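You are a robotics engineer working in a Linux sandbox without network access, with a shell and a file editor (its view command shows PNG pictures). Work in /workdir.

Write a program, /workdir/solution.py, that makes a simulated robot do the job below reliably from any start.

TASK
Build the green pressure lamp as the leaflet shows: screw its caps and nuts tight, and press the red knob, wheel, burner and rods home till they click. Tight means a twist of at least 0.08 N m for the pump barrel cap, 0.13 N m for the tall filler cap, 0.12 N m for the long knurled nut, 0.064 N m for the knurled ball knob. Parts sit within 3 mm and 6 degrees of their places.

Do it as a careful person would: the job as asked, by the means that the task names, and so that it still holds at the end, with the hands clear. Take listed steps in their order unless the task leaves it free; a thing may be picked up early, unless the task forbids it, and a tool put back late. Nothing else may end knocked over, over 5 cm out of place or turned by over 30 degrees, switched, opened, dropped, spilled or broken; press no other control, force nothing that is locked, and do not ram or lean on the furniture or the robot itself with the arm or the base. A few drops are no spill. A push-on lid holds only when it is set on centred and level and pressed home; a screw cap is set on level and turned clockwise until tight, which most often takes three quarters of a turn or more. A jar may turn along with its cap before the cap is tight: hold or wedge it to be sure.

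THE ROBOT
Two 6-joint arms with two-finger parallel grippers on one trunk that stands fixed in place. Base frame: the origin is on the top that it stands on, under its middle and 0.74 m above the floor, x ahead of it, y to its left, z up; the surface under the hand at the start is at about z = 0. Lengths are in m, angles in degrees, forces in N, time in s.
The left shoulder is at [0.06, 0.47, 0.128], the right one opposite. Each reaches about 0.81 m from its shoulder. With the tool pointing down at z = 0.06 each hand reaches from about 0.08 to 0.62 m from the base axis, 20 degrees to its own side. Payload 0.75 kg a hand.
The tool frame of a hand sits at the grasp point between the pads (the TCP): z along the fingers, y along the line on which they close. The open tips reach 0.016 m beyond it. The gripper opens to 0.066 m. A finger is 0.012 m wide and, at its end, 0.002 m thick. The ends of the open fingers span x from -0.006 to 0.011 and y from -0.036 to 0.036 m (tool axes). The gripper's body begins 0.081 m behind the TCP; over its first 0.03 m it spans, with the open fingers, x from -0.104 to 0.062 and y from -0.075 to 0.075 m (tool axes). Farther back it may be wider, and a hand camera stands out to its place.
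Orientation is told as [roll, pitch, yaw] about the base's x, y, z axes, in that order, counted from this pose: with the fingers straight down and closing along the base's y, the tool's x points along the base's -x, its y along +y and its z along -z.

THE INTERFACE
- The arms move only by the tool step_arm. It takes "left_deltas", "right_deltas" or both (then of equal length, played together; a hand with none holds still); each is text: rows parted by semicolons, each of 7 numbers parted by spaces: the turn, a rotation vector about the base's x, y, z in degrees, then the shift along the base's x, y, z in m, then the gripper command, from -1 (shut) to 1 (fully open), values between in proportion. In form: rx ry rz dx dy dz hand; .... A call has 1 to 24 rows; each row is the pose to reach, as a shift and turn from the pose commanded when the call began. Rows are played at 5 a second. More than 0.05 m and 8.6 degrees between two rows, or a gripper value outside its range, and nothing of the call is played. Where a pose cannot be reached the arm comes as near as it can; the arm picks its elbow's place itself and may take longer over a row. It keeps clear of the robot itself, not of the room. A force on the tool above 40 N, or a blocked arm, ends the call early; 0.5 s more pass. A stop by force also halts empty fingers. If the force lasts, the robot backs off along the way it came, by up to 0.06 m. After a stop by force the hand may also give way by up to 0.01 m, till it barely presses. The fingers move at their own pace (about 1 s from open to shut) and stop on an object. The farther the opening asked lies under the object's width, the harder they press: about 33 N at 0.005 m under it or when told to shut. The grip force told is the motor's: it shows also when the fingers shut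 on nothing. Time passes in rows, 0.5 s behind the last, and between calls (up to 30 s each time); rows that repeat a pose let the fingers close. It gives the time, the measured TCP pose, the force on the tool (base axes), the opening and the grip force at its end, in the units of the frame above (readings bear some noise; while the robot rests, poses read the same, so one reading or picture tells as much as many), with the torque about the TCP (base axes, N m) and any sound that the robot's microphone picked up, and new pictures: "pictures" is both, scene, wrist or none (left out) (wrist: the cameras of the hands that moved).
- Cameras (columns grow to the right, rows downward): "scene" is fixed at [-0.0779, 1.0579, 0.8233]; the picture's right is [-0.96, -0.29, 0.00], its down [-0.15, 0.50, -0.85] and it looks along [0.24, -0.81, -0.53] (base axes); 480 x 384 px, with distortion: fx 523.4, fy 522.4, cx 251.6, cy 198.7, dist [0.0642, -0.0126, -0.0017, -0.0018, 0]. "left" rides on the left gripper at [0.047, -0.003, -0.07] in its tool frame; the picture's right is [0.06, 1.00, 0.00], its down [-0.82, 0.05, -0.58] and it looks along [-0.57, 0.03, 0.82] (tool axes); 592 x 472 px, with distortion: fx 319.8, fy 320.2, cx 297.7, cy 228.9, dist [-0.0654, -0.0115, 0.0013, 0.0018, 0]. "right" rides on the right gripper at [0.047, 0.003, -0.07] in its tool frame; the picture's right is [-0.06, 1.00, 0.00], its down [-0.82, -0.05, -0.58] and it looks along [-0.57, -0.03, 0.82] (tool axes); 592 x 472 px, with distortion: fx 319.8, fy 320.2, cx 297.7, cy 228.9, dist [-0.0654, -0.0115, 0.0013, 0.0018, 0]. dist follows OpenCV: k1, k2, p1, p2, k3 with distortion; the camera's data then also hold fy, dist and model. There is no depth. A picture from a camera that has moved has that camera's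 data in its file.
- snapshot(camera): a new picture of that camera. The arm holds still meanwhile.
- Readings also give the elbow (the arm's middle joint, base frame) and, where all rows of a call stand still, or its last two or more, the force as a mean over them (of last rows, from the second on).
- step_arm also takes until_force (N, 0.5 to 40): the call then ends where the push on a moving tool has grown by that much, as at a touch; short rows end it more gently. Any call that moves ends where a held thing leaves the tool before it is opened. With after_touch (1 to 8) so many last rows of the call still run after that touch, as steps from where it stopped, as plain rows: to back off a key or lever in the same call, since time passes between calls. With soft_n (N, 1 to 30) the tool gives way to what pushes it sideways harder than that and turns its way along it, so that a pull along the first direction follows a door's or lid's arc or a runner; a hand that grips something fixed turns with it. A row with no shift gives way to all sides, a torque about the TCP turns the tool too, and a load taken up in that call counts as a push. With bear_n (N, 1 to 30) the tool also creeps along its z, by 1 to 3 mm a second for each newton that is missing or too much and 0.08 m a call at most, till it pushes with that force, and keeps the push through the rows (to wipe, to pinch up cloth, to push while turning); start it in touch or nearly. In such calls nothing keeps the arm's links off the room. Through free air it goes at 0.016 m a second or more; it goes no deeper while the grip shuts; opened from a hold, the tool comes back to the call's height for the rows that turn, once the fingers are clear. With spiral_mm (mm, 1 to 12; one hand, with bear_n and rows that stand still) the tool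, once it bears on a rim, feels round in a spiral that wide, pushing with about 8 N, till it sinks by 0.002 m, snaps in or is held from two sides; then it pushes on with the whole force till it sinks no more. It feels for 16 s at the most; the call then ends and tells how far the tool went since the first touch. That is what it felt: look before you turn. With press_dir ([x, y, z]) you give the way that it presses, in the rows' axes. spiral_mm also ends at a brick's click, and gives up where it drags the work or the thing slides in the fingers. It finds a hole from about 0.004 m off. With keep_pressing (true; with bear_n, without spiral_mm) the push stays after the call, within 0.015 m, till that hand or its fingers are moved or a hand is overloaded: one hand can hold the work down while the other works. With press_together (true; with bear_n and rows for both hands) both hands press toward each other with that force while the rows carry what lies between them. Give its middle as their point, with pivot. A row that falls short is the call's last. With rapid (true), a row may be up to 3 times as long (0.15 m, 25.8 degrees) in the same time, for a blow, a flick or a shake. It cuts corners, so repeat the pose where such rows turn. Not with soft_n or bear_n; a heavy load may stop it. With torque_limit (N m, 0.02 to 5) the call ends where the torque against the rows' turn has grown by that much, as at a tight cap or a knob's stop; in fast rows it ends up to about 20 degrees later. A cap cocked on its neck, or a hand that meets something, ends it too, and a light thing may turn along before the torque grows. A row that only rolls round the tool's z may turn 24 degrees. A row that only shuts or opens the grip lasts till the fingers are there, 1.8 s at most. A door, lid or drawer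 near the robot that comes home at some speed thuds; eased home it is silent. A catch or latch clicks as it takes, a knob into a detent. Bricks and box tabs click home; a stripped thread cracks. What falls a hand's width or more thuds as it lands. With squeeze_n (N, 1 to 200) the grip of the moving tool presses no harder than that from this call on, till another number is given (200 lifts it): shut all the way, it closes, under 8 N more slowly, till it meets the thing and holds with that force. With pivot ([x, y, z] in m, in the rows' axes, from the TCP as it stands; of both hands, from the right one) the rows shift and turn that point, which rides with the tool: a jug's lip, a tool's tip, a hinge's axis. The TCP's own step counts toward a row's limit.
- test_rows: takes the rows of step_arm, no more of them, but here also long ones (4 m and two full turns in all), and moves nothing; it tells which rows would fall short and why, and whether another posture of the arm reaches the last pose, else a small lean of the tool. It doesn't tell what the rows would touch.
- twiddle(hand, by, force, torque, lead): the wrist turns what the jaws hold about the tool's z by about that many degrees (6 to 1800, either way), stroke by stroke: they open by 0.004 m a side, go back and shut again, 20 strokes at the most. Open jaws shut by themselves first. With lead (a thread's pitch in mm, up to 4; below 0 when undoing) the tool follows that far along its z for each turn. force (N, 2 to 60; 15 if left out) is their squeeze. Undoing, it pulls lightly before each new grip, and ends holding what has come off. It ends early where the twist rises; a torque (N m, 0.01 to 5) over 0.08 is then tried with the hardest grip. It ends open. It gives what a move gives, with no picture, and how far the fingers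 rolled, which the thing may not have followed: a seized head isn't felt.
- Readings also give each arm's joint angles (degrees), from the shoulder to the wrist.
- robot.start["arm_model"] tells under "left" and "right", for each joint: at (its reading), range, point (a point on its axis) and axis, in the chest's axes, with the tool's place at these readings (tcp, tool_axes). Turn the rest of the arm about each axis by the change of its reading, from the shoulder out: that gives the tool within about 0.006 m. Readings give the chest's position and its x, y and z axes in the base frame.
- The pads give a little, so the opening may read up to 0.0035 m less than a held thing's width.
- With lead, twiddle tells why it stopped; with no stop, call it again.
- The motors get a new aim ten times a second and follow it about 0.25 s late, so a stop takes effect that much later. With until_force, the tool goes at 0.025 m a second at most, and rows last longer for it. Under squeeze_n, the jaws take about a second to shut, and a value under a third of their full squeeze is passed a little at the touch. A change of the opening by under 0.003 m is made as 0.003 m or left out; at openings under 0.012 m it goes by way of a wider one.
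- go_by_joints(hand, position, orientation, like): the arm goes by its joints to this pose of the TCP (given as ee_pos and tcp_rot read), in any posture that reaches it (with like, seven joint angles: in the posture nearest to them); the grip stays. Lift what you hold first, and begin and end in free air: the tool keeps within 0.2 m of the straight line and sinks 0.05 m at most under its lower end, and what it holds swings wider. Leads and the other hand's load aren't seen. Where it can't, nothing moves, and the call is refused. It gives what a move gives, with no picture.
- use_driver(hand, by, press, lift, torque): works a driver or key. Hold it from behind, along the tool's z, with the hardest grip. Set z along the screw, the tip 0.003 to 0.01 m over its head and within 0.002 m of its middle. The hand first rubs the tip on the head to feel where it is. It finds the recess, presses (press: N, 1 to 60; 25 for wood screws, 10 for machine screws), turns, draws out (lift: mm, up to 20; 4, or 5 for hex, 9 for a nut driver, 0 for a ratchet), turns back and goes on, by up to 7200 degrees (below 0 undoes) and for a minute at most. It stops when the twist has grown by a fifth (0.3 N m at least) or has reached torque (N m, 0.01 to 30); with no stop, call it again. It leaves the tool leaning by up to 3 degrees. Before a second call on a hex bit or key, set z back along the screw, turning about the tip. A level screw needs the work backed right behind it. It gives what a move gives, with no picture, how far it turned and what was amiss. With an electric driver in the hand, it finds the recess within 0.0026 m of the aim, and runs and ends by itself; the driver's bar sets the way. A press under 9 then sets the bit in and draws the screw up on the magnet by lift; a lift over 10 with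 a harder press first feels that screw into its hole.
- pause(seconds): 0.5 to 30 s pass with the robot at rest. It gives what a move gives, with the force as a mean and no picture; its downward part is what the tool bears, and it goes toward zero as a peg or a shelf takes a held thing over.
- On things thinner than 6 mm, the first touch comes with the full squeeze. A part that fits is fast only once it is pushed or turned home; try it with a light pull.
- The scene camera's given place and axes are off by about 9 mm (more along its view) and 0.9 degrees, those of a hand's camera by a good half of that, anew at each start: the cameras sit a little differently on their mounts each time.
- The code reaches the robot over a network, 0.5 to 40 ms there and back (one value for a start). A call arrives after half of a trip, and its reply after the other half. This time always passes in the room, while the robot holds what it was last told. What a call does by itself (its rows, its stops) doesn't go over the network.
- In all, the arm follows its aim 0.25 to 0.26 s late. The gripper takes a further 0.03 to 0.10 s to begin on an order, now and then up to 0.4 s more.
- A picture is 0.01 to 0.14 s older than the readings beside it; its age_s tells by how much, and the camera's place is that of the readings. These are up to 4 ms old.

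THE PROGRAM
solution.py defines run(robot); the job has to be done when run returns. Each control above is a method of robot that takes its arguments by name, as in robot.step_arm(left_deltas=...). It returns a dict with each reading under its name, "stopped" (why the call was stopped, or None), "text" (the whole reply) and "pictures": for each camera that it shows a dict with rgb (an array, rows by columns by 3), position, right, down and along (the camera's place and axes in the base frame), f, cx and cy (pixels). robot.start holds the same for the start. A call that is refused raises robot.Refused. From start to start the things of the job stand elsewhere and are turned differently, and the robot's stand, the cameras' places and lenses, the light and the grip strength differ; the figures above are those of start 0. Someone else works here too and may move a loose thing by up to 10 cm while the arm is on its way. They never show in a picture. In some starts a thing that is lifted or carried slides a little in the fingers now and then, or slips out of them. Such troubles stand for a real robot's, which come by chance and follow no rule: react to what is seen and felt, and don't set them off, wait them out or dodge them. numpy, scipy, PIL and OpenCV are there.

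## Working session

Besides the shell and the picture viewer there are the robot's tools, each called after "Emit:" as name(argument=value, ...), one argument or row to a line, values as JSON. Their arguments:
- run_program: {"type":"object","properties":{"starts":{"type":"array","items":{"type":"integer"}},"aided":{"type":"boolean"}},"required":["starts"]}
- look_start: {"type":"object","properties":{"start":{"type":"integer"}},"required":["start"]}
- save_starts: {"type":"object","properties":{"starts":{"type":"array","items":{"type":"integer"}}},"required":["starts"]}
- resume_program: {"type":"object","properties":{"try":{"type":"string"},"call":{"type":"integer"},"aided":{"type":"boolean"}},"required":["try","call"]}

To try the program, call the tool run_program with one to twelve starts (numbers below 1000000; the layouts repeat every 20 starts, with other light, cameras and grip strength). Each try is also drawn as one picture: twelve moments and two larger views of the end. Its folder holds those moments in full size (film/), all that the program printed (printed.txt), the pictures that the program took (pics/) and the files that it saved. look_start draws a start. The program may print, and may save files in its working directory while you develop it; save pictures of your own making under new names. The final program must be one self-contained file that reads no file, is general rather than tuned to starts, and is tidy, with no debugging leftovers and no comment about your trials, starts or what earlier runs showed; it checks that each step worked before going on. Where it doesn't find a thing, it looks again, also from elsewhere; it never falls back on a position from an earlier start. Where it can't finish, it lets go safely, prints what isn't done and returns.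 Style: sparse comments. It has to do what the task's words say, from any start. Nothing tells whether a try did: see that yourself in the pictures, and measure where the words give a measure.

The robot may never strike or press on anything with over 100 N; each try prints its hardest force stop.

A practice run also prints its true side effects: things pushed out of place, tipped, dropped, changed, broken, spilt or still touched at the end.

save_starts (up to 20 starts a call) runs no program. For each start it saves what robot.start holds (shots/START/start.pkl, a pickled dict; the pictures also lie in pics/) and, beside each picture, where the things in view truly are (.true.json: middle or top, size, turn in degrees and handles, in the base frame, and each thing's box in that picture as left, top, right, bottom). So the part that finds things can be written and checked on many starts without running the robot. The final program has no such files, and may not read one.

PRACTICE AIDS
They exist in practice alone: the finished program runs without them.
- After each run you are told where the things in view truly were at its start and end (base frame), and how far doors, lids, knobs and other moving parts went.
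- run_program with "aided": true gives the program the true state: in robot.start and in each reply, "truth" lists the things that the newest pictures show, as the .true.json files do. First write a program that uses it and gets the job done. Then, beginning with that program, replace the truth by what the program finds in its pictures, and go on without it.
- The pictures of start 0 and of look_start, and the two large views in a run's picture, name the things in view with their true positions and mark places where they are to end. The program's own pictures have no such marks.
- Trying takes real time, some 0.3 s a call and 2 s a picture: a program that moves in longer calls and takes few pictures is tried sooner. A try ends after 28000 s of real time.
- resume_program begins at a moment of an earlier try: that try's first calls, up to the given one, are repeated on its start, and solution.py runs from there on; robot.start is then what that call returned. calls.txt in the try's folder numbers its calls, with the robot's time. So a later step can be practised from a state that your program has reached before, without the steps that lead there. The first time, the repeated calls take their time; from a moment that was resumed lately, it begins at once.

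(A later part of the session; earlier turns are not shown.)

```bash
cd /workdir/dev; cat p3_view.py; sed -n 60,172p p6_find.py
```

```text
# ---------------------------------------------------------------- pictures

class Thing:
    """A rigid body. Its pose is kept in the frame of what carries it: the board, a part or a hand."""

    def __init__(self, name, shapes, local=None, parent=None):
        self.name, self.shapes, self.parent, self.slot = name, shapes, parent, None
        self.local, self.firm = np.eye(4) if local is None else local, True
        self.middles = np.array([s.middle for s in shapes])
        self.sizes = np.array([s.size for s in shapes])
        self.cloud = np.vstack([s.cloud(5 * MM) for s in shapes])
        self.middle = (self.cloud.min(0) + self.cloud.max(0)) / 2 * Z
        self.outline = self.cloud[np.unique(np.round(self.cloud / (9 * MM)), axis=0, return_index=True)[1]]

    @property
    def T(self):
        return self.local if self.parent is None else self.parent.T @ self.local

    def at(self, T):
        """A copy that stands free at the pose T."""
        twin = copy.copy(self)
        twin.local, twin.parent, twin.slot = T, None, None
        return twin

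    def state(self):
        return self.local

    def correct(self, state, d):
        self.local = nudge(state, d)

    def sway(self, n):
        """How the thing moves in the board's frame as the filter's n numbers change."""
        A = np.zeros((6, n)) if self.parent is None else self.parent.sway(n)
        if self.slot is not None:
            A[:, self.slot] = carry(np.eye(4) if self.parent is None else self.parent.T) @ lever(self.local[:3, 3])
        return A


def cast(things, eye, rays, through=(GLASS,)):
    """Distance, stuff and owner of what each ray meets first."""
    depth, stuff, owner = np.full(len(rays), np.inf), np.full(len(rays), GREY), np.full(len(rays), -1)
    for i, thing in enumerate(things):
        T = thing.T
        o, d = apply(inv(T), eye), rays @ T[:3, :3]
        to = thing.middles - o
        along = to @ d.T
        near = ((to * to).sum(1) - thing.sizes ** 2)[:, None] < along * np.maximum(along, 0)
        for shape, mask in zip(thing.shapes, near):
            k = np.flatnonzero(mask)
            if len(k) and shape.stuff[0] not in through:
                t, m = shape.hit(o, d[k])
                front = t < depth[k]
                depth[k[front]], stuff[k[front]], owner[k[front]] = t[front], m[front], i
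    return depth, stuff, owner


def ramp(value, no, yes):
    return np.clip((value - no) * (2 / (yes - no)) - 1, -1, 1)


def evidence(stuff, tone):
    """From -1 to 1, how well tones (light, red and blue, against those of the board) suit the stuff."""
    light, red, blue = np.moveaxis(tone, -1, 0)
    if stuff == GREEN:
        return ramp(red, -0.25, -0.42)
    if stuff == BRASS:
        shine = np.minimum.reduce([ramp(light, 0, 0.2), ramp(red, -0.03, -0.09), ramp(blue + 1.2 * red, 0.1, -0.15)])
        return np.minimum(np.maximum(ramp(blue, -0.1, -0.27), shine), ramp(red, -0.75, -0.5))
    if stuff == RED:
        return ramp(red, 0.3, 0.55)
    if stuff in (DARK, FINGER):
        return np.minimum.reduce([ramp(light, -0.45, -0.75), ramp(blue, 0.03, 0.18), ramp(np.abs(red), 0.5, 0.35)])
    if stuff == WHITE:
        return np.minimum(ramp(light, -0.3, 0), ramp(blue, 0.1, 0.27))
    if stuff == MATT:
        return np.minimum(ramp(light, -1.1, -0.8), ramp(blue, 0.08, 0.24))
    if stuff == HOLE:
        return ramp(light, -0.7, -1.3)
    return np.zeros_like(light)


class View:
    """One picture. Points in it are given in ideal pixels: undistorted, from the optical axis."""

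    def __init__(self, picture, T, wood):
        self.T = T
        self.f, self.fy = picture['f'], picture.get('fy', picture['f'])
        self.centre = picture['cx'], picture['cy']
        self.dist = np.array(picture.get('dist', np.zeros(5)), float).tolist()
        self.rgb = cv2.GaussianBlur(np.asarray(picture['rgb'], np.float32), (0, 0), 0.6)
        self.wood = np.zeros(3, np.float32)
        tones = self.tones(self.rgb[::4, ::4]).reshape(-1, 3)
        tones = tones[(np.abs(tones - wood) < (0.5, 0.12, 0.13)).all(1)]
        self.wood = np.float32(wood) if len(tones) < 500 else np.median(tones, 0)

    def tones(self, rgb):
        return np.log(rgb + 6) @ np.float32([[1 / 3, 1, 0], [1 / 3, -1, -1], [1 / 3, 0, 1]]) - self.wood

    def pixels(self, uv):
        x, y = (np.asarray(uv[..., k] / self.f, np.float32).clip(-1.3, 1.3) for k in (0, 1))
        k1, k2, p1, p2, k3 = self.dist
        s = x * x + y * y
        radial = 1 + s * (k1 + s * (k2 + s * k3))
        return (self.centre[0] + self.f * (x * radial + 2 * p1 * x * y + p2 * (s + 2 * x * x)),
                self.centre[1] + self.fy * (y * radial + 2 * p2 * x * y + p1 * (s + 2 * y * y)))

    def sample(self, image, uv):
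        return cv2.remap(image, *self.pixels(uv), cv2.INTER_LINEAR, borderMode=cv2.BORDER_REPLICATE)

    def within(self, uv, margin=4):
        u, v = self.pixels(uv)
        h, w = self.rgb.shape[:2]
        return (u > margin) & (u < w - 1 - margin) & (v > margin) & (v < h - 1 - margin)

    def project(self, P):
        c = (P - self.T[:3, 3]) @ self.T[:3, :3]
        return self.f * c[..., :2] / np.maximum(c[..., 2:], 1e-4)

    def rays(self, uv):
        return unit(np.c_[uv, np.full(len(uv), self.f)]) @ self.T[:3, :3].T

    def slopes(self, P):
        """How the pixels of the points change as the points move: (n, 2, 3)."""
        c = (P - self.T[:3, 3]) @ self.T[:3, :3]
        J = np.zeros((len(P), 2, 3))
        J[:, 0, 0] = J[:, 1, 1] = 1
        J[:, :, 2] = -c[:, :2] / c[:, 2:]
        return self.f / c[:, 2, None, None] * J @ self.T[:3, :3].T


class Edges:
    """The points of the things' edges that a view should show, with the stuff on their two sides."""

    def __init__(self, view, things, scene, step=5.0, whole=False):
        eye = view.T[:3, 3]
        P, ways, owner, kind = [np.zeros((0, 3))], [np.zeros((0, 3))], [[]], [[]]
        self.source = []
        for i, thing in enumerate(things):
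            T = thing.T
            local, to = apply(inv(T), eye), apply(T, thing.middles) - eye
            far = norm(to, axis=1)
            for shape, d, ahead in zip(thing.shapes, far, to @ view.T[:3, 2]):
                if whole or ahead + shape.size > 0.6 * (d - shape.size):
                    tags, way = shape.edges(local, step * max(d, 0.06) / view.f)
                    self.source.append((thing, shape, tags))
                    P.append(apply(T, shape.points(tags)))
                    ways.append(way @ T[:3, :3].T)
                    owner.append(np.full(len(tags), i))
                    kind.append(np.full(len(tags), shape.stuff[0]))
        P, ways, owner, kind = np.vstack(P), np.vstack(ways), np.concatenate(owner), np.concatenate(kind)
        k = np.flatnonzero((whole | view.within(view.project(P))) & ((P - eye) @ view.T[:3, 2] > 0.02))
        k = k[cast(scene, eye, unit(P[k] - eye))[0] > norm(P[k] - eye, axis=1) - 0.8 * MM]
        uv, tangent = view.project(P[k]), unit(np.einsum('nij,nj->ni', view.slopes(P[k]), ways[k]))
        normal = tangent[:, ::-1] * [1, -1]
        depth, stuff, _ = (v.reshape(2, -1) for v in cast(scene, eye, view.rays(np.r_[uv - 1.6 * normal, uv + 1.6 * normal])))
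        keep = ((stuff == FINGER).any(0) == (kind[k] == FINGER)) & ~np.isin(stuff, (FINGER, DARK, BODY)).all(0)
        self.index = k[keep]
        self.P, self.owner = P[self.index], owner[self.index].astype(int)
        self.uv, self.normal, self.stuff = uv[keep], normal[keep], stuff[:, keep]
        self.push = np.einsum('ni,nij->nj', self.normal, view.slopes(self.P))


OPPONENT = np.array([[0.33, 0.34, 0.33], [1.1, -1.1, 0], [0.5, 0.5, -1.0]], np.float32)


def crossings(view, edges, reach, count=3):
    """Offsets along the normals at which the picture has edges, and how well each suits."""
    s = np.arange(-reach - 2, reach + 3.0)
    rgb = view.sample(view.rgb, edges.uv[:, None] + s[:, None] * edges.normal[:, None])
    line, tones = rgb @ OPPONENT.T, view.tones(rgb)
    step = norm(line[:, 2:] - line[:, :-2], axis=2)
    a, b, c = step[:, :-2], step[:, 1:-1], step[:, 2:]
    contrast = b / (line[:, :-4, 0] + line[:, 4:, 0] + 80)
    merit = ((b >= a) & (b > c)) * contrast ** 2 / (contrast ** 2 + 0.06 ** 2)
    for stuff in set(edges.stuff.ravel()) & {GREEN, BRASS, RED, DARK, FINGER, MATT}:
        for own, other, near, far in ((0, 1, np.s_[:-4], np.s_[4:]), (1, 0, np.s_[4:], np.s_[:-4])):
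            k = np.flatnonzero(edges.stuff[own] == stuff)
            suits = evidence(stuff, tones[k])
            alone = np.isin(edges.stuff[other, k], (GREY, WOOD))[:, None]
            merit[k] *= (1 + 0.75 * np.minimum(suits[:, near], 0)) * (1 - 0.5 * alone * np.maximum(suits[:, far], 0))
    offset = s[2:-2] + 0.5 * (a - c) / np.minimum(a - 2 * b + c, -1e-6)
    best = np.argsort(-merit * (1 - 0.5 * np.abs(s[2:-2]) / reach), 1)[:, :count]
    merit = np.take_along_axis(merit, best, 1)
    return np.where(merit > 0, np.take_along_axis(offset, best, 1), 0), merit
    s = np.arange(-half, half + pitch / 2, pitch) * MM
    return np.array([(x, y, 0) for x in s for y in s])


def lock(world, view, half):
    """Finds the tank within half millimetres of where it is thought to be, and the board from there."""
    tank, arm = world.things['tank'], view.arm
    chart, shifts = Chart(view, []), square(half, 4)
    _, colour, seen = chart.scores(tank, shifts, 14.0, 7.0)
    shift = shifts[np.argmax(colour / (seen + 60))]
    middle = tank.T[:3, 3] + 0.06 * Z
    g = view.slopes((middle + shift)[None])[0]
    H = np.c_[g, np.cross(middle + shift, g)] @ -arm.camera_sway(len(world.P))
    world.update(H, g @ shift, 7 ** 2 * np.eye(2))


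def polish(thing, views, known, S):
    """Fits one part to several pictures; returns the share of its edges that matched, and their number."""
    start, hits = thing.local, np.zeros(0)
    for reach in (9, 4, 3):
        seen = [(view, Edges(view, [thing], [thing, *known, *view.hands], 3.5)) for view in views]
        seen = [(view, edges) for view, edges in seen if len(edges.P)]
        if not seen:
            return 0.0, 0
        centre = apply(thing.T, thing.cloud.mean(0))
        J = np.vstack([np.c_[e.push, np.cross(e.P - centre, e.push)] for _, e in seen])
        offsets, merit = (np.vstack(v) for v in zip(*[crossings(view, e, reach) for view, e in seen]))
        L = lever(centre - thing.T[:3, 3])
        z0 = np.linalg.solve(L, gap(thing.local, start))
        d, _, _, hits = match(J, offsets, merit, S, z0, explore(J, offsets, merit, S, reach) if reach > 4 else np.zeros(6))
        thing.local = nudge(thing.local, L @ d)
    return hits.mean(), len(hits)


def attitudes(part, fallen):
    """The turns in which a part may stand, or lie."""
    if part.name == 'burner':
        return [rot(Z * yaw) @ rot(Y * 72 * DEG) @ rot(Z * roll * DEG) for yaw in np.arange(40) * 9 * DEG
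                for roll in ((150, 180, 210, 0, 45, 90, 270, 315) if fallen else (150, 180, 210))]
    radius, height = np.ptp(part.cloud, axis=0)[1:] / (2, 1)
    n = int(np.clip(height / (0.8 * MM), 24, 60))
    lying = [rot(Z * yaw) @ rot(Y * 90 * DEG) for yaw in np.arange(n) * 2 * np.pi / n]
    if not fallen:
        return lying[:n // 2] if part.name == 'nut' else [np.eye(3)]
    standing = [rot(Z * yaw * DEG) @ R for R in (np.eye(3), rot(X * np.pi))[:2 - (part.name in REVERSIBLE)]
                for yaw in (range(0, 360, 30) if len(part.shapes) > 1 else (0,))]
    return standing * int(height < 5 * radius) + lying * int(height > 0.85 * radius and part.name != 'hood')


def candidates(part, charts, known, zone, fallen, extra=()):
    """The poses in the zone (two corners) that best explain the pictures, as (share, number, pose)."""
    low, high = np.array(zone, float) * MM
    counts = np.ceil((high - low) / 0.11).astype(int)
    size, clutter = (high - low) / counts, cKDTree(np.vstack([apply(t.T, t.cloud) for t in known[1:]]))
    grid = np.array(list(itertools.product(*[np.arange(-s / 2, s / 2 + 2 * MM, 3 * MM) for s in size], [0.0])))
    stuff, rough = part.shapes[0].stuff[-2 if part.name == 'hood' else 2], []
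    for tile in np.ndindex(*counts):
        centre = np.r_[low + (np.array(tile) + 0.5) * size, 0]
        level, sky = floor(centre + grid), centre + 30 * Z
        top = np.maximum(30 - cast(known, sky, unit(grid - 30 * Z))[0], 0)
        ground = np.r_[(grid + level[:, None] * Z)[top < 0.06], (grid + top[:, None] * Z)[(top > 0.06) & fallen]]
        for R in attitudes(part, fallen):
            centre[2] = ((part.middle - part.cloud) @ R[2]).max()
            shifts = ground[clutter.query(centre + ground, distance_upper_bound=5 * MM)[0] > 5 * MM]
            if stuff in (BRASS, GREEN, RED, DARK):
                marks = (centre + shifts)[:, None] + min(4 * MM, centre[2] / 3) * np.array([X, -X, Y, -Y])
                shifts = shifts[sum(chart.tint(stuff, marks).mean(1) for chart in charts) > 0.3]
            if len(shifts):
                thing = part.at(frame(centre - R @ part.middle, R))
                edge, colour, seen = sum(chart.scores(thing, shifts) for chart in charts)
                score = (edge + 0.25 * colour) / (seen + 0.3 * seen.max() + 20)
                for _ in range(3):
                    k = score.argmax()
                    rough.append((score[k], centre + shifts[k], shifted(thing.local, shifts[k])))
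                    score[norm(shifts - shifts[k], axis=1) < 15 * MM] = -9
    chosen = []
    for score, place, T in sorted(rough, key=lambda r: -r[0]):
        near = [other for at, other in chosen if norm(place - at) < 10 * MM]
        new = all(T[:3, 2] @ other[:3, 2] < 0.8 for other in near) and len(near) < 1 + 2 * fallen
        if len(chosen) < 5 + 9 * fallen and score > 0 and new:
            chosen.append((place, T))
    loose = spread([3, 3, 2 + 2 * fallen], 10 if part.name == 'burner' else [3 + 3 * fallen, 3 + 3 * fallen, 8])
    ghosts = [part.at(T) for T in (*extra, *[T for _, T in chosen])]
    return [(*polish(ghost, [chart.view for chart in charts], known, loose), ghost.local) for ghost in ghosts]


def enough(part):
    """The share of a part's edges that has to match. Any straight edge looks much like a thin part that lies."""
    if part.name in LARGE:
        return 0.33 if part.name == 'burner' else 0.45
    return 0.55 if part.sizes.max() > 30 * MM and abs(part.T[2, 2]) < 0.3 else 0.45


def find(world, zones, views, fallen=False, extra=()):
    """Enters the parts that the pictures show in their zones; the best match has first claim to a spot."""
    known, options = list(world.things.values()), []
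    charts = [Chart(view, known) for view in views if view.placed]
    for name, zone in zones.items() if charts else ():
        middle = np.r_[np.mean(zone, 0) * MM, 0]
        near = sorted(charts, key=lambda chart: norm(chart.view.T[:3, 3] + 0.2 * chart.view.T[:3, 2] - middle))
        likely = [*extra, HOMES[name]] if name in HOMES else extra
        for share, count, T in candidates(world.kit[name], near[:4 if name in LARGE or fallen else 9], known, zone,
                                          fallen, likely):
            merit = share * count / (count + 6) - enough(world.kit[name].at(T))
            options.append((merit + 0.015 * (T[2, 2] - 1) * fallen, name, T))
    say('  find', ' '.join('%s %.2f %s' % (name, merit, pose(T)) for merit, name, T in sorted(options, key=lambda o: -o[0])[:3]))  #D
    for merit, name, T in sorted(options, key=lambda option: -option[0]):
        others = cKDTree(np.vstack([apply(t.T, t.cloud) for t in world.things.values()][1:]))
        crowded = (others.query(apply(T, world.kit[name].outline))[0] < 3 * MM).mean() > (0.5 if fallen else 0.2)
        if merit > 0 and name not in world.things and not crowded:
            world.put(name, T, spread(1, 3))
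```

```bash
cd /workdir/dev; wc -l p*.py; cat params.json; cat pa_hands.py
```

```text
   101 p0_head.py
   117 p1_shapes.py
    98 p2_models.py
   185 p3_view.py
   225 p4_arm.py
   205 p5_world.py
   188 p6_find.py
   247 p7_plan.py
   136 p8_survey.py
   291 p9_grasp.py
   292 pa_hands.py
    87 pb_job.py
  2172 total
{
"ba_R": 12.4,
"ba_h": 22.0,
"ba_r": 9.1,
"bb_r": 6.3,
"bf_R": 36.85,
"bf_Ri": 9.57,
"bf_Ro": 12.87,
"bf_h": 10.57,
"bf_s": 6.69,
"bf_t": 1.13,
"bf_z2": 2.77,
"bf_z3": 2.42,
"bl": 318.82,
"bo_R": 6.11,
"bo_d": 42.03,
"bo_h": 12.75,
"bo_r": 2.94,
"bu_R": 7.88,
"bu_cr": 2.94,
"bu_cy": 26.05,
"bu_cz": 92.7,
"bu_h": 156.66,
"bu_l": 42.4,
"bu_m0": 44.65,
"bu_m1": 46.11,
"bu_mr": 10.55,
"bu_r": 5.85,
"bu_r0": 5.81,
"bu_sR": 8.23,
"bu_sr": 2.94,
"bu_sz": 78.53,
"bu_w": 15.05,
"bu_x": -13.98,
"bu_z0": 10.67,
"bu_z1": 13.78,
"bu_zb": 89.44,
"bu_zt": 96.27,
"bw": 819.32,
"bx": 29.69,
"cl_a": 120.0,
"cl_d": 87.33,
"cl_l": 34.64,
"cl_w": 14.58,
"cl_z": 25.2,
"co_R": 40.09,
"co_h": 45.76,
"co_r": 38.2,
"ct_R": 8.79,
"ct_r": 5.94,
"ct_z": 123.12,
"f_t": 0.65,
"f_xb": -1.6,
"f_xb2": -21.43,
"f_xf": 8.68,
"f_xf2": 20.17,
"f_y0": -0.05,
"f_yb": 5.54,
"f_yo": 24.15,
"fc_R": 14.49,
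"fc_h": 21.15,
"fn_R": 11.17,
"fn_r": 8.11,
"fn_z": 79.73,
"gb_r": 3.4,
"ge_R": 5.25,
"ge_h": 81.92,
"ge_r": 2.85,
"ge_t": 1.22,
"ge_z0": 11.59,
"ge_z1": 12.86,
"ge_z2": 76.84,
"gl_R": 49.2,
"gl_h": 99.0,
"gl_r": 46.51,
"hd_R": 65.42,
"hd_h": 52.7,
"hd_r": 3.89,
"hd_r1": 26.0,
"hd_r2": 28.96,
"hd_r3": 8.44,
"hd_z0": 8.0,
"hd_z1": 8.6,
"hd_z2": 24.6,
"hd_z3": 47.6,
"hd_z4": 48.3,
"nu_R": 10.3,
"nu_b": 6.0,
"nu_h": 30.0,
"nu_r": 3.3,
"pb_r": 8.04,
"pc_R": 13.5,
"pc_h": 14.12,
"pc_r": 3.5,
"peg_r": 5.43,
"peg_z": 22.28,
"pg_F": 7.24,
"pg_R": 7.5,
"pg_c": 7.0,
"pg_h": 64.61,
"pg_r": 2.96,
"pg_z0": 32.95,
"pg_z1": 36.15,
"pl_R": 66.97,
"pl_Ri": 50.7,
"pl_Ro": 52.96,
"pl_c": 9.74,
"pl_h": 8.45,
"pl_s": 6.65,
"pl_t": 2.45,
"pn_R": 9.93,
"pn_r": 7.4,
"pn_z": 75.98,
"rail_l": 129.5,
"rail_w": 7.6,
"rail_y": 32.0,
"rb_r": 3.7,
"rg_R": 66.94,
"rg_Ri": 50.79,
"rg_Ro": 52.88,
"rg_h": 9.79,
"rg_r": 3.3,
"rg_t": 2.71,
"rk_R": 9.79,
"rk_h": 14.53,
"ro_R": 5.16,
"ro_h": 94.06,
"ro_r": 2.95,
"ro_r2": 2.36,
"ro_t": 0.74,
"ro_z0": 82.1,
"ro_z1": 84.97,
"ro_z2": 90.9,
"sR": 33.99,
"sb_r": 8.05,
"sn_R": 10.45,
"sn_b": 7.28,
"sn_h": 20.1,
"sn_r": 7.38,
"sn_z": 13.01,
"st_R": 5.77,
"st_r": 3.09,
"st_z": 126.01,
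"sz": 68.66,
"tR": 78.1,
"tR2": 77.22,
"tR3": 75.61,
"tz1": 52.0,
"tz2": 57.58,
"tz3": 60.59,
"tz4": 61.2,
"v_R": 7.46,
"v_r": 3.31,
"v_z": 76.02,
"v_z2": 83.98,
"wh_R": 14.14,
"wh_h": 12.79,
"f_z": 15.29,
"f_sx": 24.5,
"f_sy": 28.0,
"f_sz": -41.0,
"bu_ce": 25.78,
"ba_b": 7.7,
"bu_m2": 8.59,
"bu_m3": 50.01,
"bu_m4": 10.94,
"bu_m5": 8.9,
"bu_m6": 78.57,
"ba_R0": 11.0,
"hd_f": 44.0,
"rail_py": 28.0,
"rail_pl": 109.7,
"rail_by": 16.0,
"rail_bl": 55.8,
"ba_z0": 3.0,
"ba_z1": 4.6,
"ba_z2": 7.2,
"ba_z3": 17.0,
"ba_z4": 21.6,
"ro_zc": 78.65
}

# ---------------------------------------------------------------- handling

GIVE = 1 / np.array([60, 265, 300, 15, 45, 15])


def slippage(arm, shift, turn):
    """How a held part may have slid and swung between the pads."""
    L = lever(PAD - arm.held.local[:3, 3])
    return L @ spread(shift * np.array([1, 0.1, 1]), turn * np.array([0.7, 1, 0.35])) @ L.T


def observe(arm, part, near, far, shove=0):
    """Looks at a part with both cameras; the tank may have been shoved by some millimetres."""
    world = arm.world
    views = [world.snap(arm.other), world.snap(arm)]
    if shove:
        world.jostle(shove)
        track(views, world.things['tank'], spread(0, 0), spread([7, 7, 0], [0, 0, 6]))
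    for view in views:
        view.placed = world.register(view)
    if part is arm.held:
        world.fit(views[:1], arm.fingers, 0.45, spread(0.2, 0.2))
    found = track(views, part, near, far)
    say('   observe', part.name, found, pose(part.T), 'local', pose(part.local))  #D
    return found


def check_load(arm, grip, scale=0.3, swings=()):
    """Finds how the part lies in the fingers; it may have swung by some of the angles."""
    world, part = arm.world, arm.held
    if not grip.holds(arm):
        raise Trouble(f'the {part.name} has slipped out')
    if observe(arm, part, slippage(arm, scale, 1.5 * scale), slippage(arm, 5, 10)) or not len(swings):
        return
    views, known = [arm.other.view, arm.view], [t for t in world.things.values() if t is not part]
    ghosts = [part.at(arm.T @ frame(PAD, rot(Y * angle)) @ shifted(part.local, -PAD)) for angle in swings]
    shares = [share * count / (count + 10) for share, count in (polish(g, views, known, spread(3, 5)) for g in ghosts)]
    say('   swings', np.array(shares))  #D
    if max(shares) > enough(part):
        part.local = inv(arm.T) @ ghosts[np.argmax(shares)].T
        track(views, part, slippage(arm, 1.5, 3) + spread(0.5, 1), slippage(arm, 5, 10))


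def approach(arm, grip, part, grasp, seated=False):
    """Brings the open fingers round the part."""
    travel(arm, arm.solve(shifted(part.T @ grasp, headroom(grip, part) * Z)), min(grip.wide, OPEN))
    view, far = look(arm), spread([6, 6, 0.5], np.array([2, 2, 8]) + 5 * np.abs(part.T[:3, 2]))
    if not seated and not track([view], part, spread([0.7, 0.7, 0.2], 0.7), far):
        arm.world.lose(part)
        raise Trouble(f'the {part.name} is not where it was')
    line(arm, shifted(part.T @ grasp, 15 * MM * Z))
    track([look(arm)], part, spread(0.2, 0.2), spread([1, 1, 0.3], 0.5) if seated else spread([2, 2, 0.3], 1))
    steer(arm, shifted(part.T @ grasp, 10 * MM * Z), PAD, 2, 3 * MM)
    goal = shifted(part.T @ grasp, -1.2 * MM * Z)
    if lower(arm, goal, PAD) > 3.5 * MM:
        raise Trouble(f'the fingers do not get round the {part.name}')
    if arm.force[2] < 7:
        steer(arm, goal, PAD, 2)
    say('   at grasp', pose(inv(part.T @ grasp) @ arm.T))  #D


def close(arm, grip, part, squeeze=HARD):
    arm.grip(0, squeeze_n=squeeze)
    say('   gripped', 'opening %.1f' % (arm.opening / MM), arm.force)  #D
    if grip.width and not grip.holds(arm):
        raise Trouble(f'the {part.name} is not between the fingers')


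def unthread(world, step):
    """How far the part has to rise to be clear of the lamp."""
    d = world.things[step.name].T[:3, 3] - step.place.pose(world)[:3, 3]
    return max(step.place.lift(world) - d[2], 0) * (norm(d[:2]) < 15 * MM)


def take(arm, step, part, grasp):
    """Grips the part and lifts it."""
    approach(arm, step.grip, part, grasp)
    close(arm, step.grip, part)
    local, rise = inv(arm.T) @ part.T, max(headroom(step.grip, part), unthread(arm.world, step))
    arm.held, part.firm = part, False
    part.local = shifted(local, -Y * apply(local, apply(grasp, PAD))[1])
    arm.world.put(part.name, part.local, slippage(arm, 1, 2) + spread(0.3, 0.7), arm)
    line(arm, shifted(arm.T, rise * Z), 8 * MM)


def relax(arm):
    """Takes the push out of the joints."""
    arm.send([chain(arm.q + arm.lag(arm.q)[0])[0]])
    arm.slack = np.zeros(6)


def release(arm, grip, host):
    part = arm.held
    relax(arm)
    T = part.T
    arm.grip(grip.loose)
    arm.held = None
    arm.world.put(part.name, inv(host.T) @ T, spread(1, 2), host)


def bring(arm, grip, place, falls):
    """Takes the held part through its gates and down to its place."""
    world, part = arm.world, arm.held

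    def over(height):
        R = place.pose(world, part)[:3, :3]
        return frame(apply(world.things[guide].T, point) + (height - mouth) * Z, R) @ inv(part.local)

    def tip():
        return apply(part.local, mouth * Z)

    for k, (mouth, guide, point) in enumerate(place.gates):
        for height in (9 * MM, 4.5 * MM):
            if above(arm, over(height), tip()) > -1.5 * MM or not k:
                if k:
                    lower(arm, over(height), tip())
                else:
                    line(arm, over(np.clip(above(arm, over(0), tip()), height, height + 3 * MM)), 8 * MM)
                steer(arm, over(height), tip(), 2, 2 * MM)
                check_load(arm, grip)
        room, last = place.heights(world)[k], k == len(place.gates) - 1
        depth, beyond = (room, -0.5 * MM if falls else 6 * MM) if last else (3 * MM, 0)
        for attempt in range(6):
            aside = heading(2.4 * attempt) * 0.45 * MM * max(attempt - 1, 0) ** 0.7
            steer(arm, shifted(over(2 * MM), aside), tip())
            say('   gate', k, pose(part.T), 'off', (apply(arm.T, tip()) - apply(over(0), tip())) / MM)  #D
            short = lower(arm, shifted(over(-depth - beyond), aside), tip()) - beyond
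            say('   down', pose(part.T), 'short %.1f' % (short / MM), arm.force)  #D
            if short < min(0.5 * depth, 3 * MM) + 3 * MM * falls:
                if depth > 8 * MM:
                    check_load(arm, grip, 1)
                if depth <= 8 * MM or above(arm, over(0), tip()) < -0.3 * depth:
                    break
            relax(arm)
            world.jostle(1)
            line(arm, shifted(arm.T, (5 * MM - above(arm, over(0), tip())) * Z), 6 * MM)
            check_load(arm, grip, 1)
        else:
            raise Trouble(f'the {part.name} does not go on')
    world.jostle(0.7)


def move(world, step, plan):
    """Takes the part, unless it is in hand already, and puts it at the plan's place."""
    arm, grip, part, swings = plan.arm, step.grip, world.things[step.name], np.arange(-60, 61, 10) * DEG

    def post_watcher():
        gates = plan.place.heights(world)
        stages = [shifted(plan.target, h * Z) for h in (gates[-1] + 6 * MM, gates[0] * (len(gates) > 1))]
        postures = column(arm, plan.target @ plan.grasp, plan.lift) + column(arm, part.T @ plan.grasp, headroom(grip, part))
        watch(arm.other, part, stages, plan.grasp, grip.width, postures)

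    post_watcher()
    if arm.held is None:
        take(arm, step, part, plan.grasp)
        check_load(arm, grip, 1, swings)
    for _ in range(3):
        slid = gap(inv(part.local), plan.grasp)
        if norm(slid[:3]) > 5 * MM or norm(slid[3:]) > 8 * DEG:
            plan = choose(world, step)
            post_watcher()
        before = part.local
        travel(arm, arm.solve(shifted(plan.target, plan.lift * Z) @ inv(part.local)))
        check_load(arm, grip, 1, swings)
        if norm(gap(inv(part.local), inv(before))[:3]) < 4 * MM:
            break
    falls = step.falls and plan.place is step.place
    bring(arm, grip, plan.place, falls)
    release(arm, grip, world.things[plan.place.host])
    sunk = plan.place.pose(world)[2, 3] - part.T[2, 3]
    part.local = shifted(part.local, (sunk - step.deeper if falls else max(sunk, 0)) * Z)
    withdraw(arm)
    part.firm = observe(arm, part, spread(0.3, 0.5), spread([4, 4, 2 + 5 * falls], 4))


# ---------------------------------------------------------------- pressing and screwing

STIFF, FIRM, SPARE = 0.07, 0.1, 0.085


def get_hold(world, step):
    """Brings the arm that suits best round a part that rests in its place. Gives it, its grasp and its stroke."""
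    part, grip, turning, choices = world.things[step.name], step.ledge or step.grip, step.twist > 0, []
    wobble = 150 if step.squeeze == HARD else 50
    for arm in world.arms:
        G = rolls(arm, grip, part) if turning else grasps(grip)
        cost, Q = reaches(arm, grip, part, G)
        cost, angle = sweeps(cost + wobble * G[..., 2, 1] ** 2 + TILTS[:, None] / (20 * DEG), Q) if turning else (
            cost + np.abs(LEANS)[:, None, None] / (15 * DEG), np.zeros(cost.shape))
        k = np.unravel_index(cost.argmin(), cost.shape)
        say('  hold', arm.side, 'cost %.1f lean %.0f turn %.0f angle %.0f' % (cost[k], (TILTS if turning else LEANS)[k[0]] / DEG, k[-1] * 15, angle[k] / DEG), Q[k] / DEG)  #D
        choices.append((cost[k], arm, G[k], angle[k]))
    cost, arm, grasp, angle = min(choices, key=lambda choice: choice[0])
    if not np.isfinite(cost):
        raise Trouble(f'neither arm can get at the {part.name}')
    postures = [arm.solve(part.T @ grasp @ frame(R=rot(Z * a))) for a in np.linspace(0, angle, 7)]
    watch(arm.other, part, [part.T], grasp, grip.width, postures + column(arm, part.T @ grasp, headroom(grip, part)))
    approach(arm, grip, part, grasp, True)
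    return arm, grasp, angle


def press(world, step):
    """Pushes the part down, ever harder, until it clicks."""
    part, grip = world.things[step.name], step.ledge
    arm, grasp, _ = get_hold(world, step)
    close(arm, grip, part)
    if step.offset(world)[2] > 2.5 * DEG:
        part.local = inv(part.parent.T) @ step.place.pose(world, part)
        steer(arm, part.T @ grasp, PAD, 3, 3 * MM)
    lower(arm, shifted(part.T @ grasp, -8 * MM * Z), PAD)
    middle, play = arm.lag(arm.q)
    lead, start = middle - np.sign(arm.J[2]) * play * [0, 1, 1, 0, 0, 0], arm.T
    for force in range(6, 50, 3):
        arm.send([chain(arm.q + lead - force * GIVE * arm.J[2])[0]])
        say('     press', force, (apply(arm.T, PAD) - apply(start, PAD)) / MM, arm.force, (angles(arm.command) - arm.q) / DEG, world.sounds)  #D
        if world.clicked() or norm(arm.force) > 35 or norm(apply(arm.T, PAD) - apply(start, PAD)) > 14 * MM:
            break
    relax(arm)
    arm.grip(grip.loose)
    withdraw(arm)
    step.settle(world, step.deeper * (not world.clicked()))
    observe(arm, part, spread([0.3, 0.3, 1], 1), spread(1, 2), 1.5)
    if not world.clicked():
        raise Trouble(f'the {part.name} does not click')


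class Stroke:
    """One turn of a cap, made with the last joint alone."""

    def __init__(self, arm):
        self.arm, self.start, self.angle = arm, arm.q[5], 0.0

    def twist(self):
        """The torque that the hand turns with, beyond its joint's friction."""
        return -self.arm.moment @ self.arm.reading[:3, 2] - 0.05

    def to(self, angle, pace=8 * DEG, **options):
        """Turns clockwise to an angle from the start; returns whether the hand was let through."""
        arm = self.arm
        turns = np.linspace(0, angle - self.angle, 2 + int(abs(angle - self.angle) / pace))
        free = arm.send([arm.command @ frame(R=rot(Z * a)) for a in turns[1:]], **options)
        self.angle = angle if free else arm.q[5] - self.start
        say('     turn', free, '%.1f %.1f' % (self.angle / DEG, (arm.q[5] - self.start) / DEG), apply(arm.T, AXLE) / MM, arm.force, 'twist %.2f lag %.2f op %.1f' % (self.twist(), (angles(arm.command) - arm.q)[5] / DEG, arm.opening / MM), truly())  #D
        return free

    def tighten(self, angle, pace, twist, stiff):
        """Turns fast while the cap runs freely, then in small steps until it bears well over the twist or the fingers
        slide on it. Returns the most that it bore."""
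        last, most, slow, strained = 0.0, 0.0, 5 * stiff, 0
        while self.angle < angle + (5 if slow else -1) * DEG and strained < 8 and most < twist + SPARE:
            if slow:
                self.to(self.angle + 1.5 * DEG)
            elif not self.to(min(self.angle + 16 * pace, angle), pace, torque_limit=0.11):
                slow = 6
            last, most = self.twist(), max(most, (last + self.twist()) / 2)
            slow = max(slow - 1, 4 * (last > STIFF))
            strained += most > max(twist, FIRM)
        return most


def screw(world, step):
    """Turns the part clockwise, stroke by stroke, until it is down and bears its twist."""
    part, tank, grip = world.things[step.name], world.things['tank'], step.grip
    arm, grasp, angle = get_hold(world, step)
    borne, held, squeeze = 0.0, 0, step.squeeze
    for turns in np.arange(0, 10, angle / (2 * np.pi)):
        relax(arm)
        close(arm, grip, part, squeeze)
        world.fixed.add(step.name)
        stroke, low = Stroke(arm), step.offset(world)[1] < 1.4 * MM
        borne = stroke.tighten(angle, (4 if low else 14) * DEG, step.twist, borne > STIFF)
        held += borne > max(step.twist, FIRM)
        tight = held == 3 or borne > step.twist + SPARE
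        if (borne > STIFF or turns > 7.5) and borne < FIRM:
            squeeze = min(1.2 * squeeze, HARD)
        relax(arm)
        arm.grip(grip.loose)
        observe(arm, part, spread([0.2, 0.2, 0.8], [0.3, 0.3, 0]), spread([1, 1, 2], [1, 1, 0]), 1 + (borne > STIFF))
        step.settle(world, step.deeper)
        say('   stroke', tight, 'borne %.2f' % borne, pose(part.local), 'tank', pose(tank.T))  #D
        if tight:
            break
        stroke.to(0, 22 * DEG)
        # The tank creeps along with the cap; gripping a little to one side draws it back.
        back = np.cross(part.T[:3, 3] - tank.T[:3, 3], Z) * np.clip(rotvec(tank.T[:3, :3])[2] / 4, -DEG, DEG)
        steer(arm, shifted(part.T @ grasp, back - 1 * MM * Z), AXLE, 3)
    withdraw(arm)
    observe(arm, part, spread(0.5, 0.5), spread([1, 1, 2], 1))
    if not tight or step.offset(world)[1] > 2 * MM:
        raise Trouble(f'the {part.name} is not tight')
```

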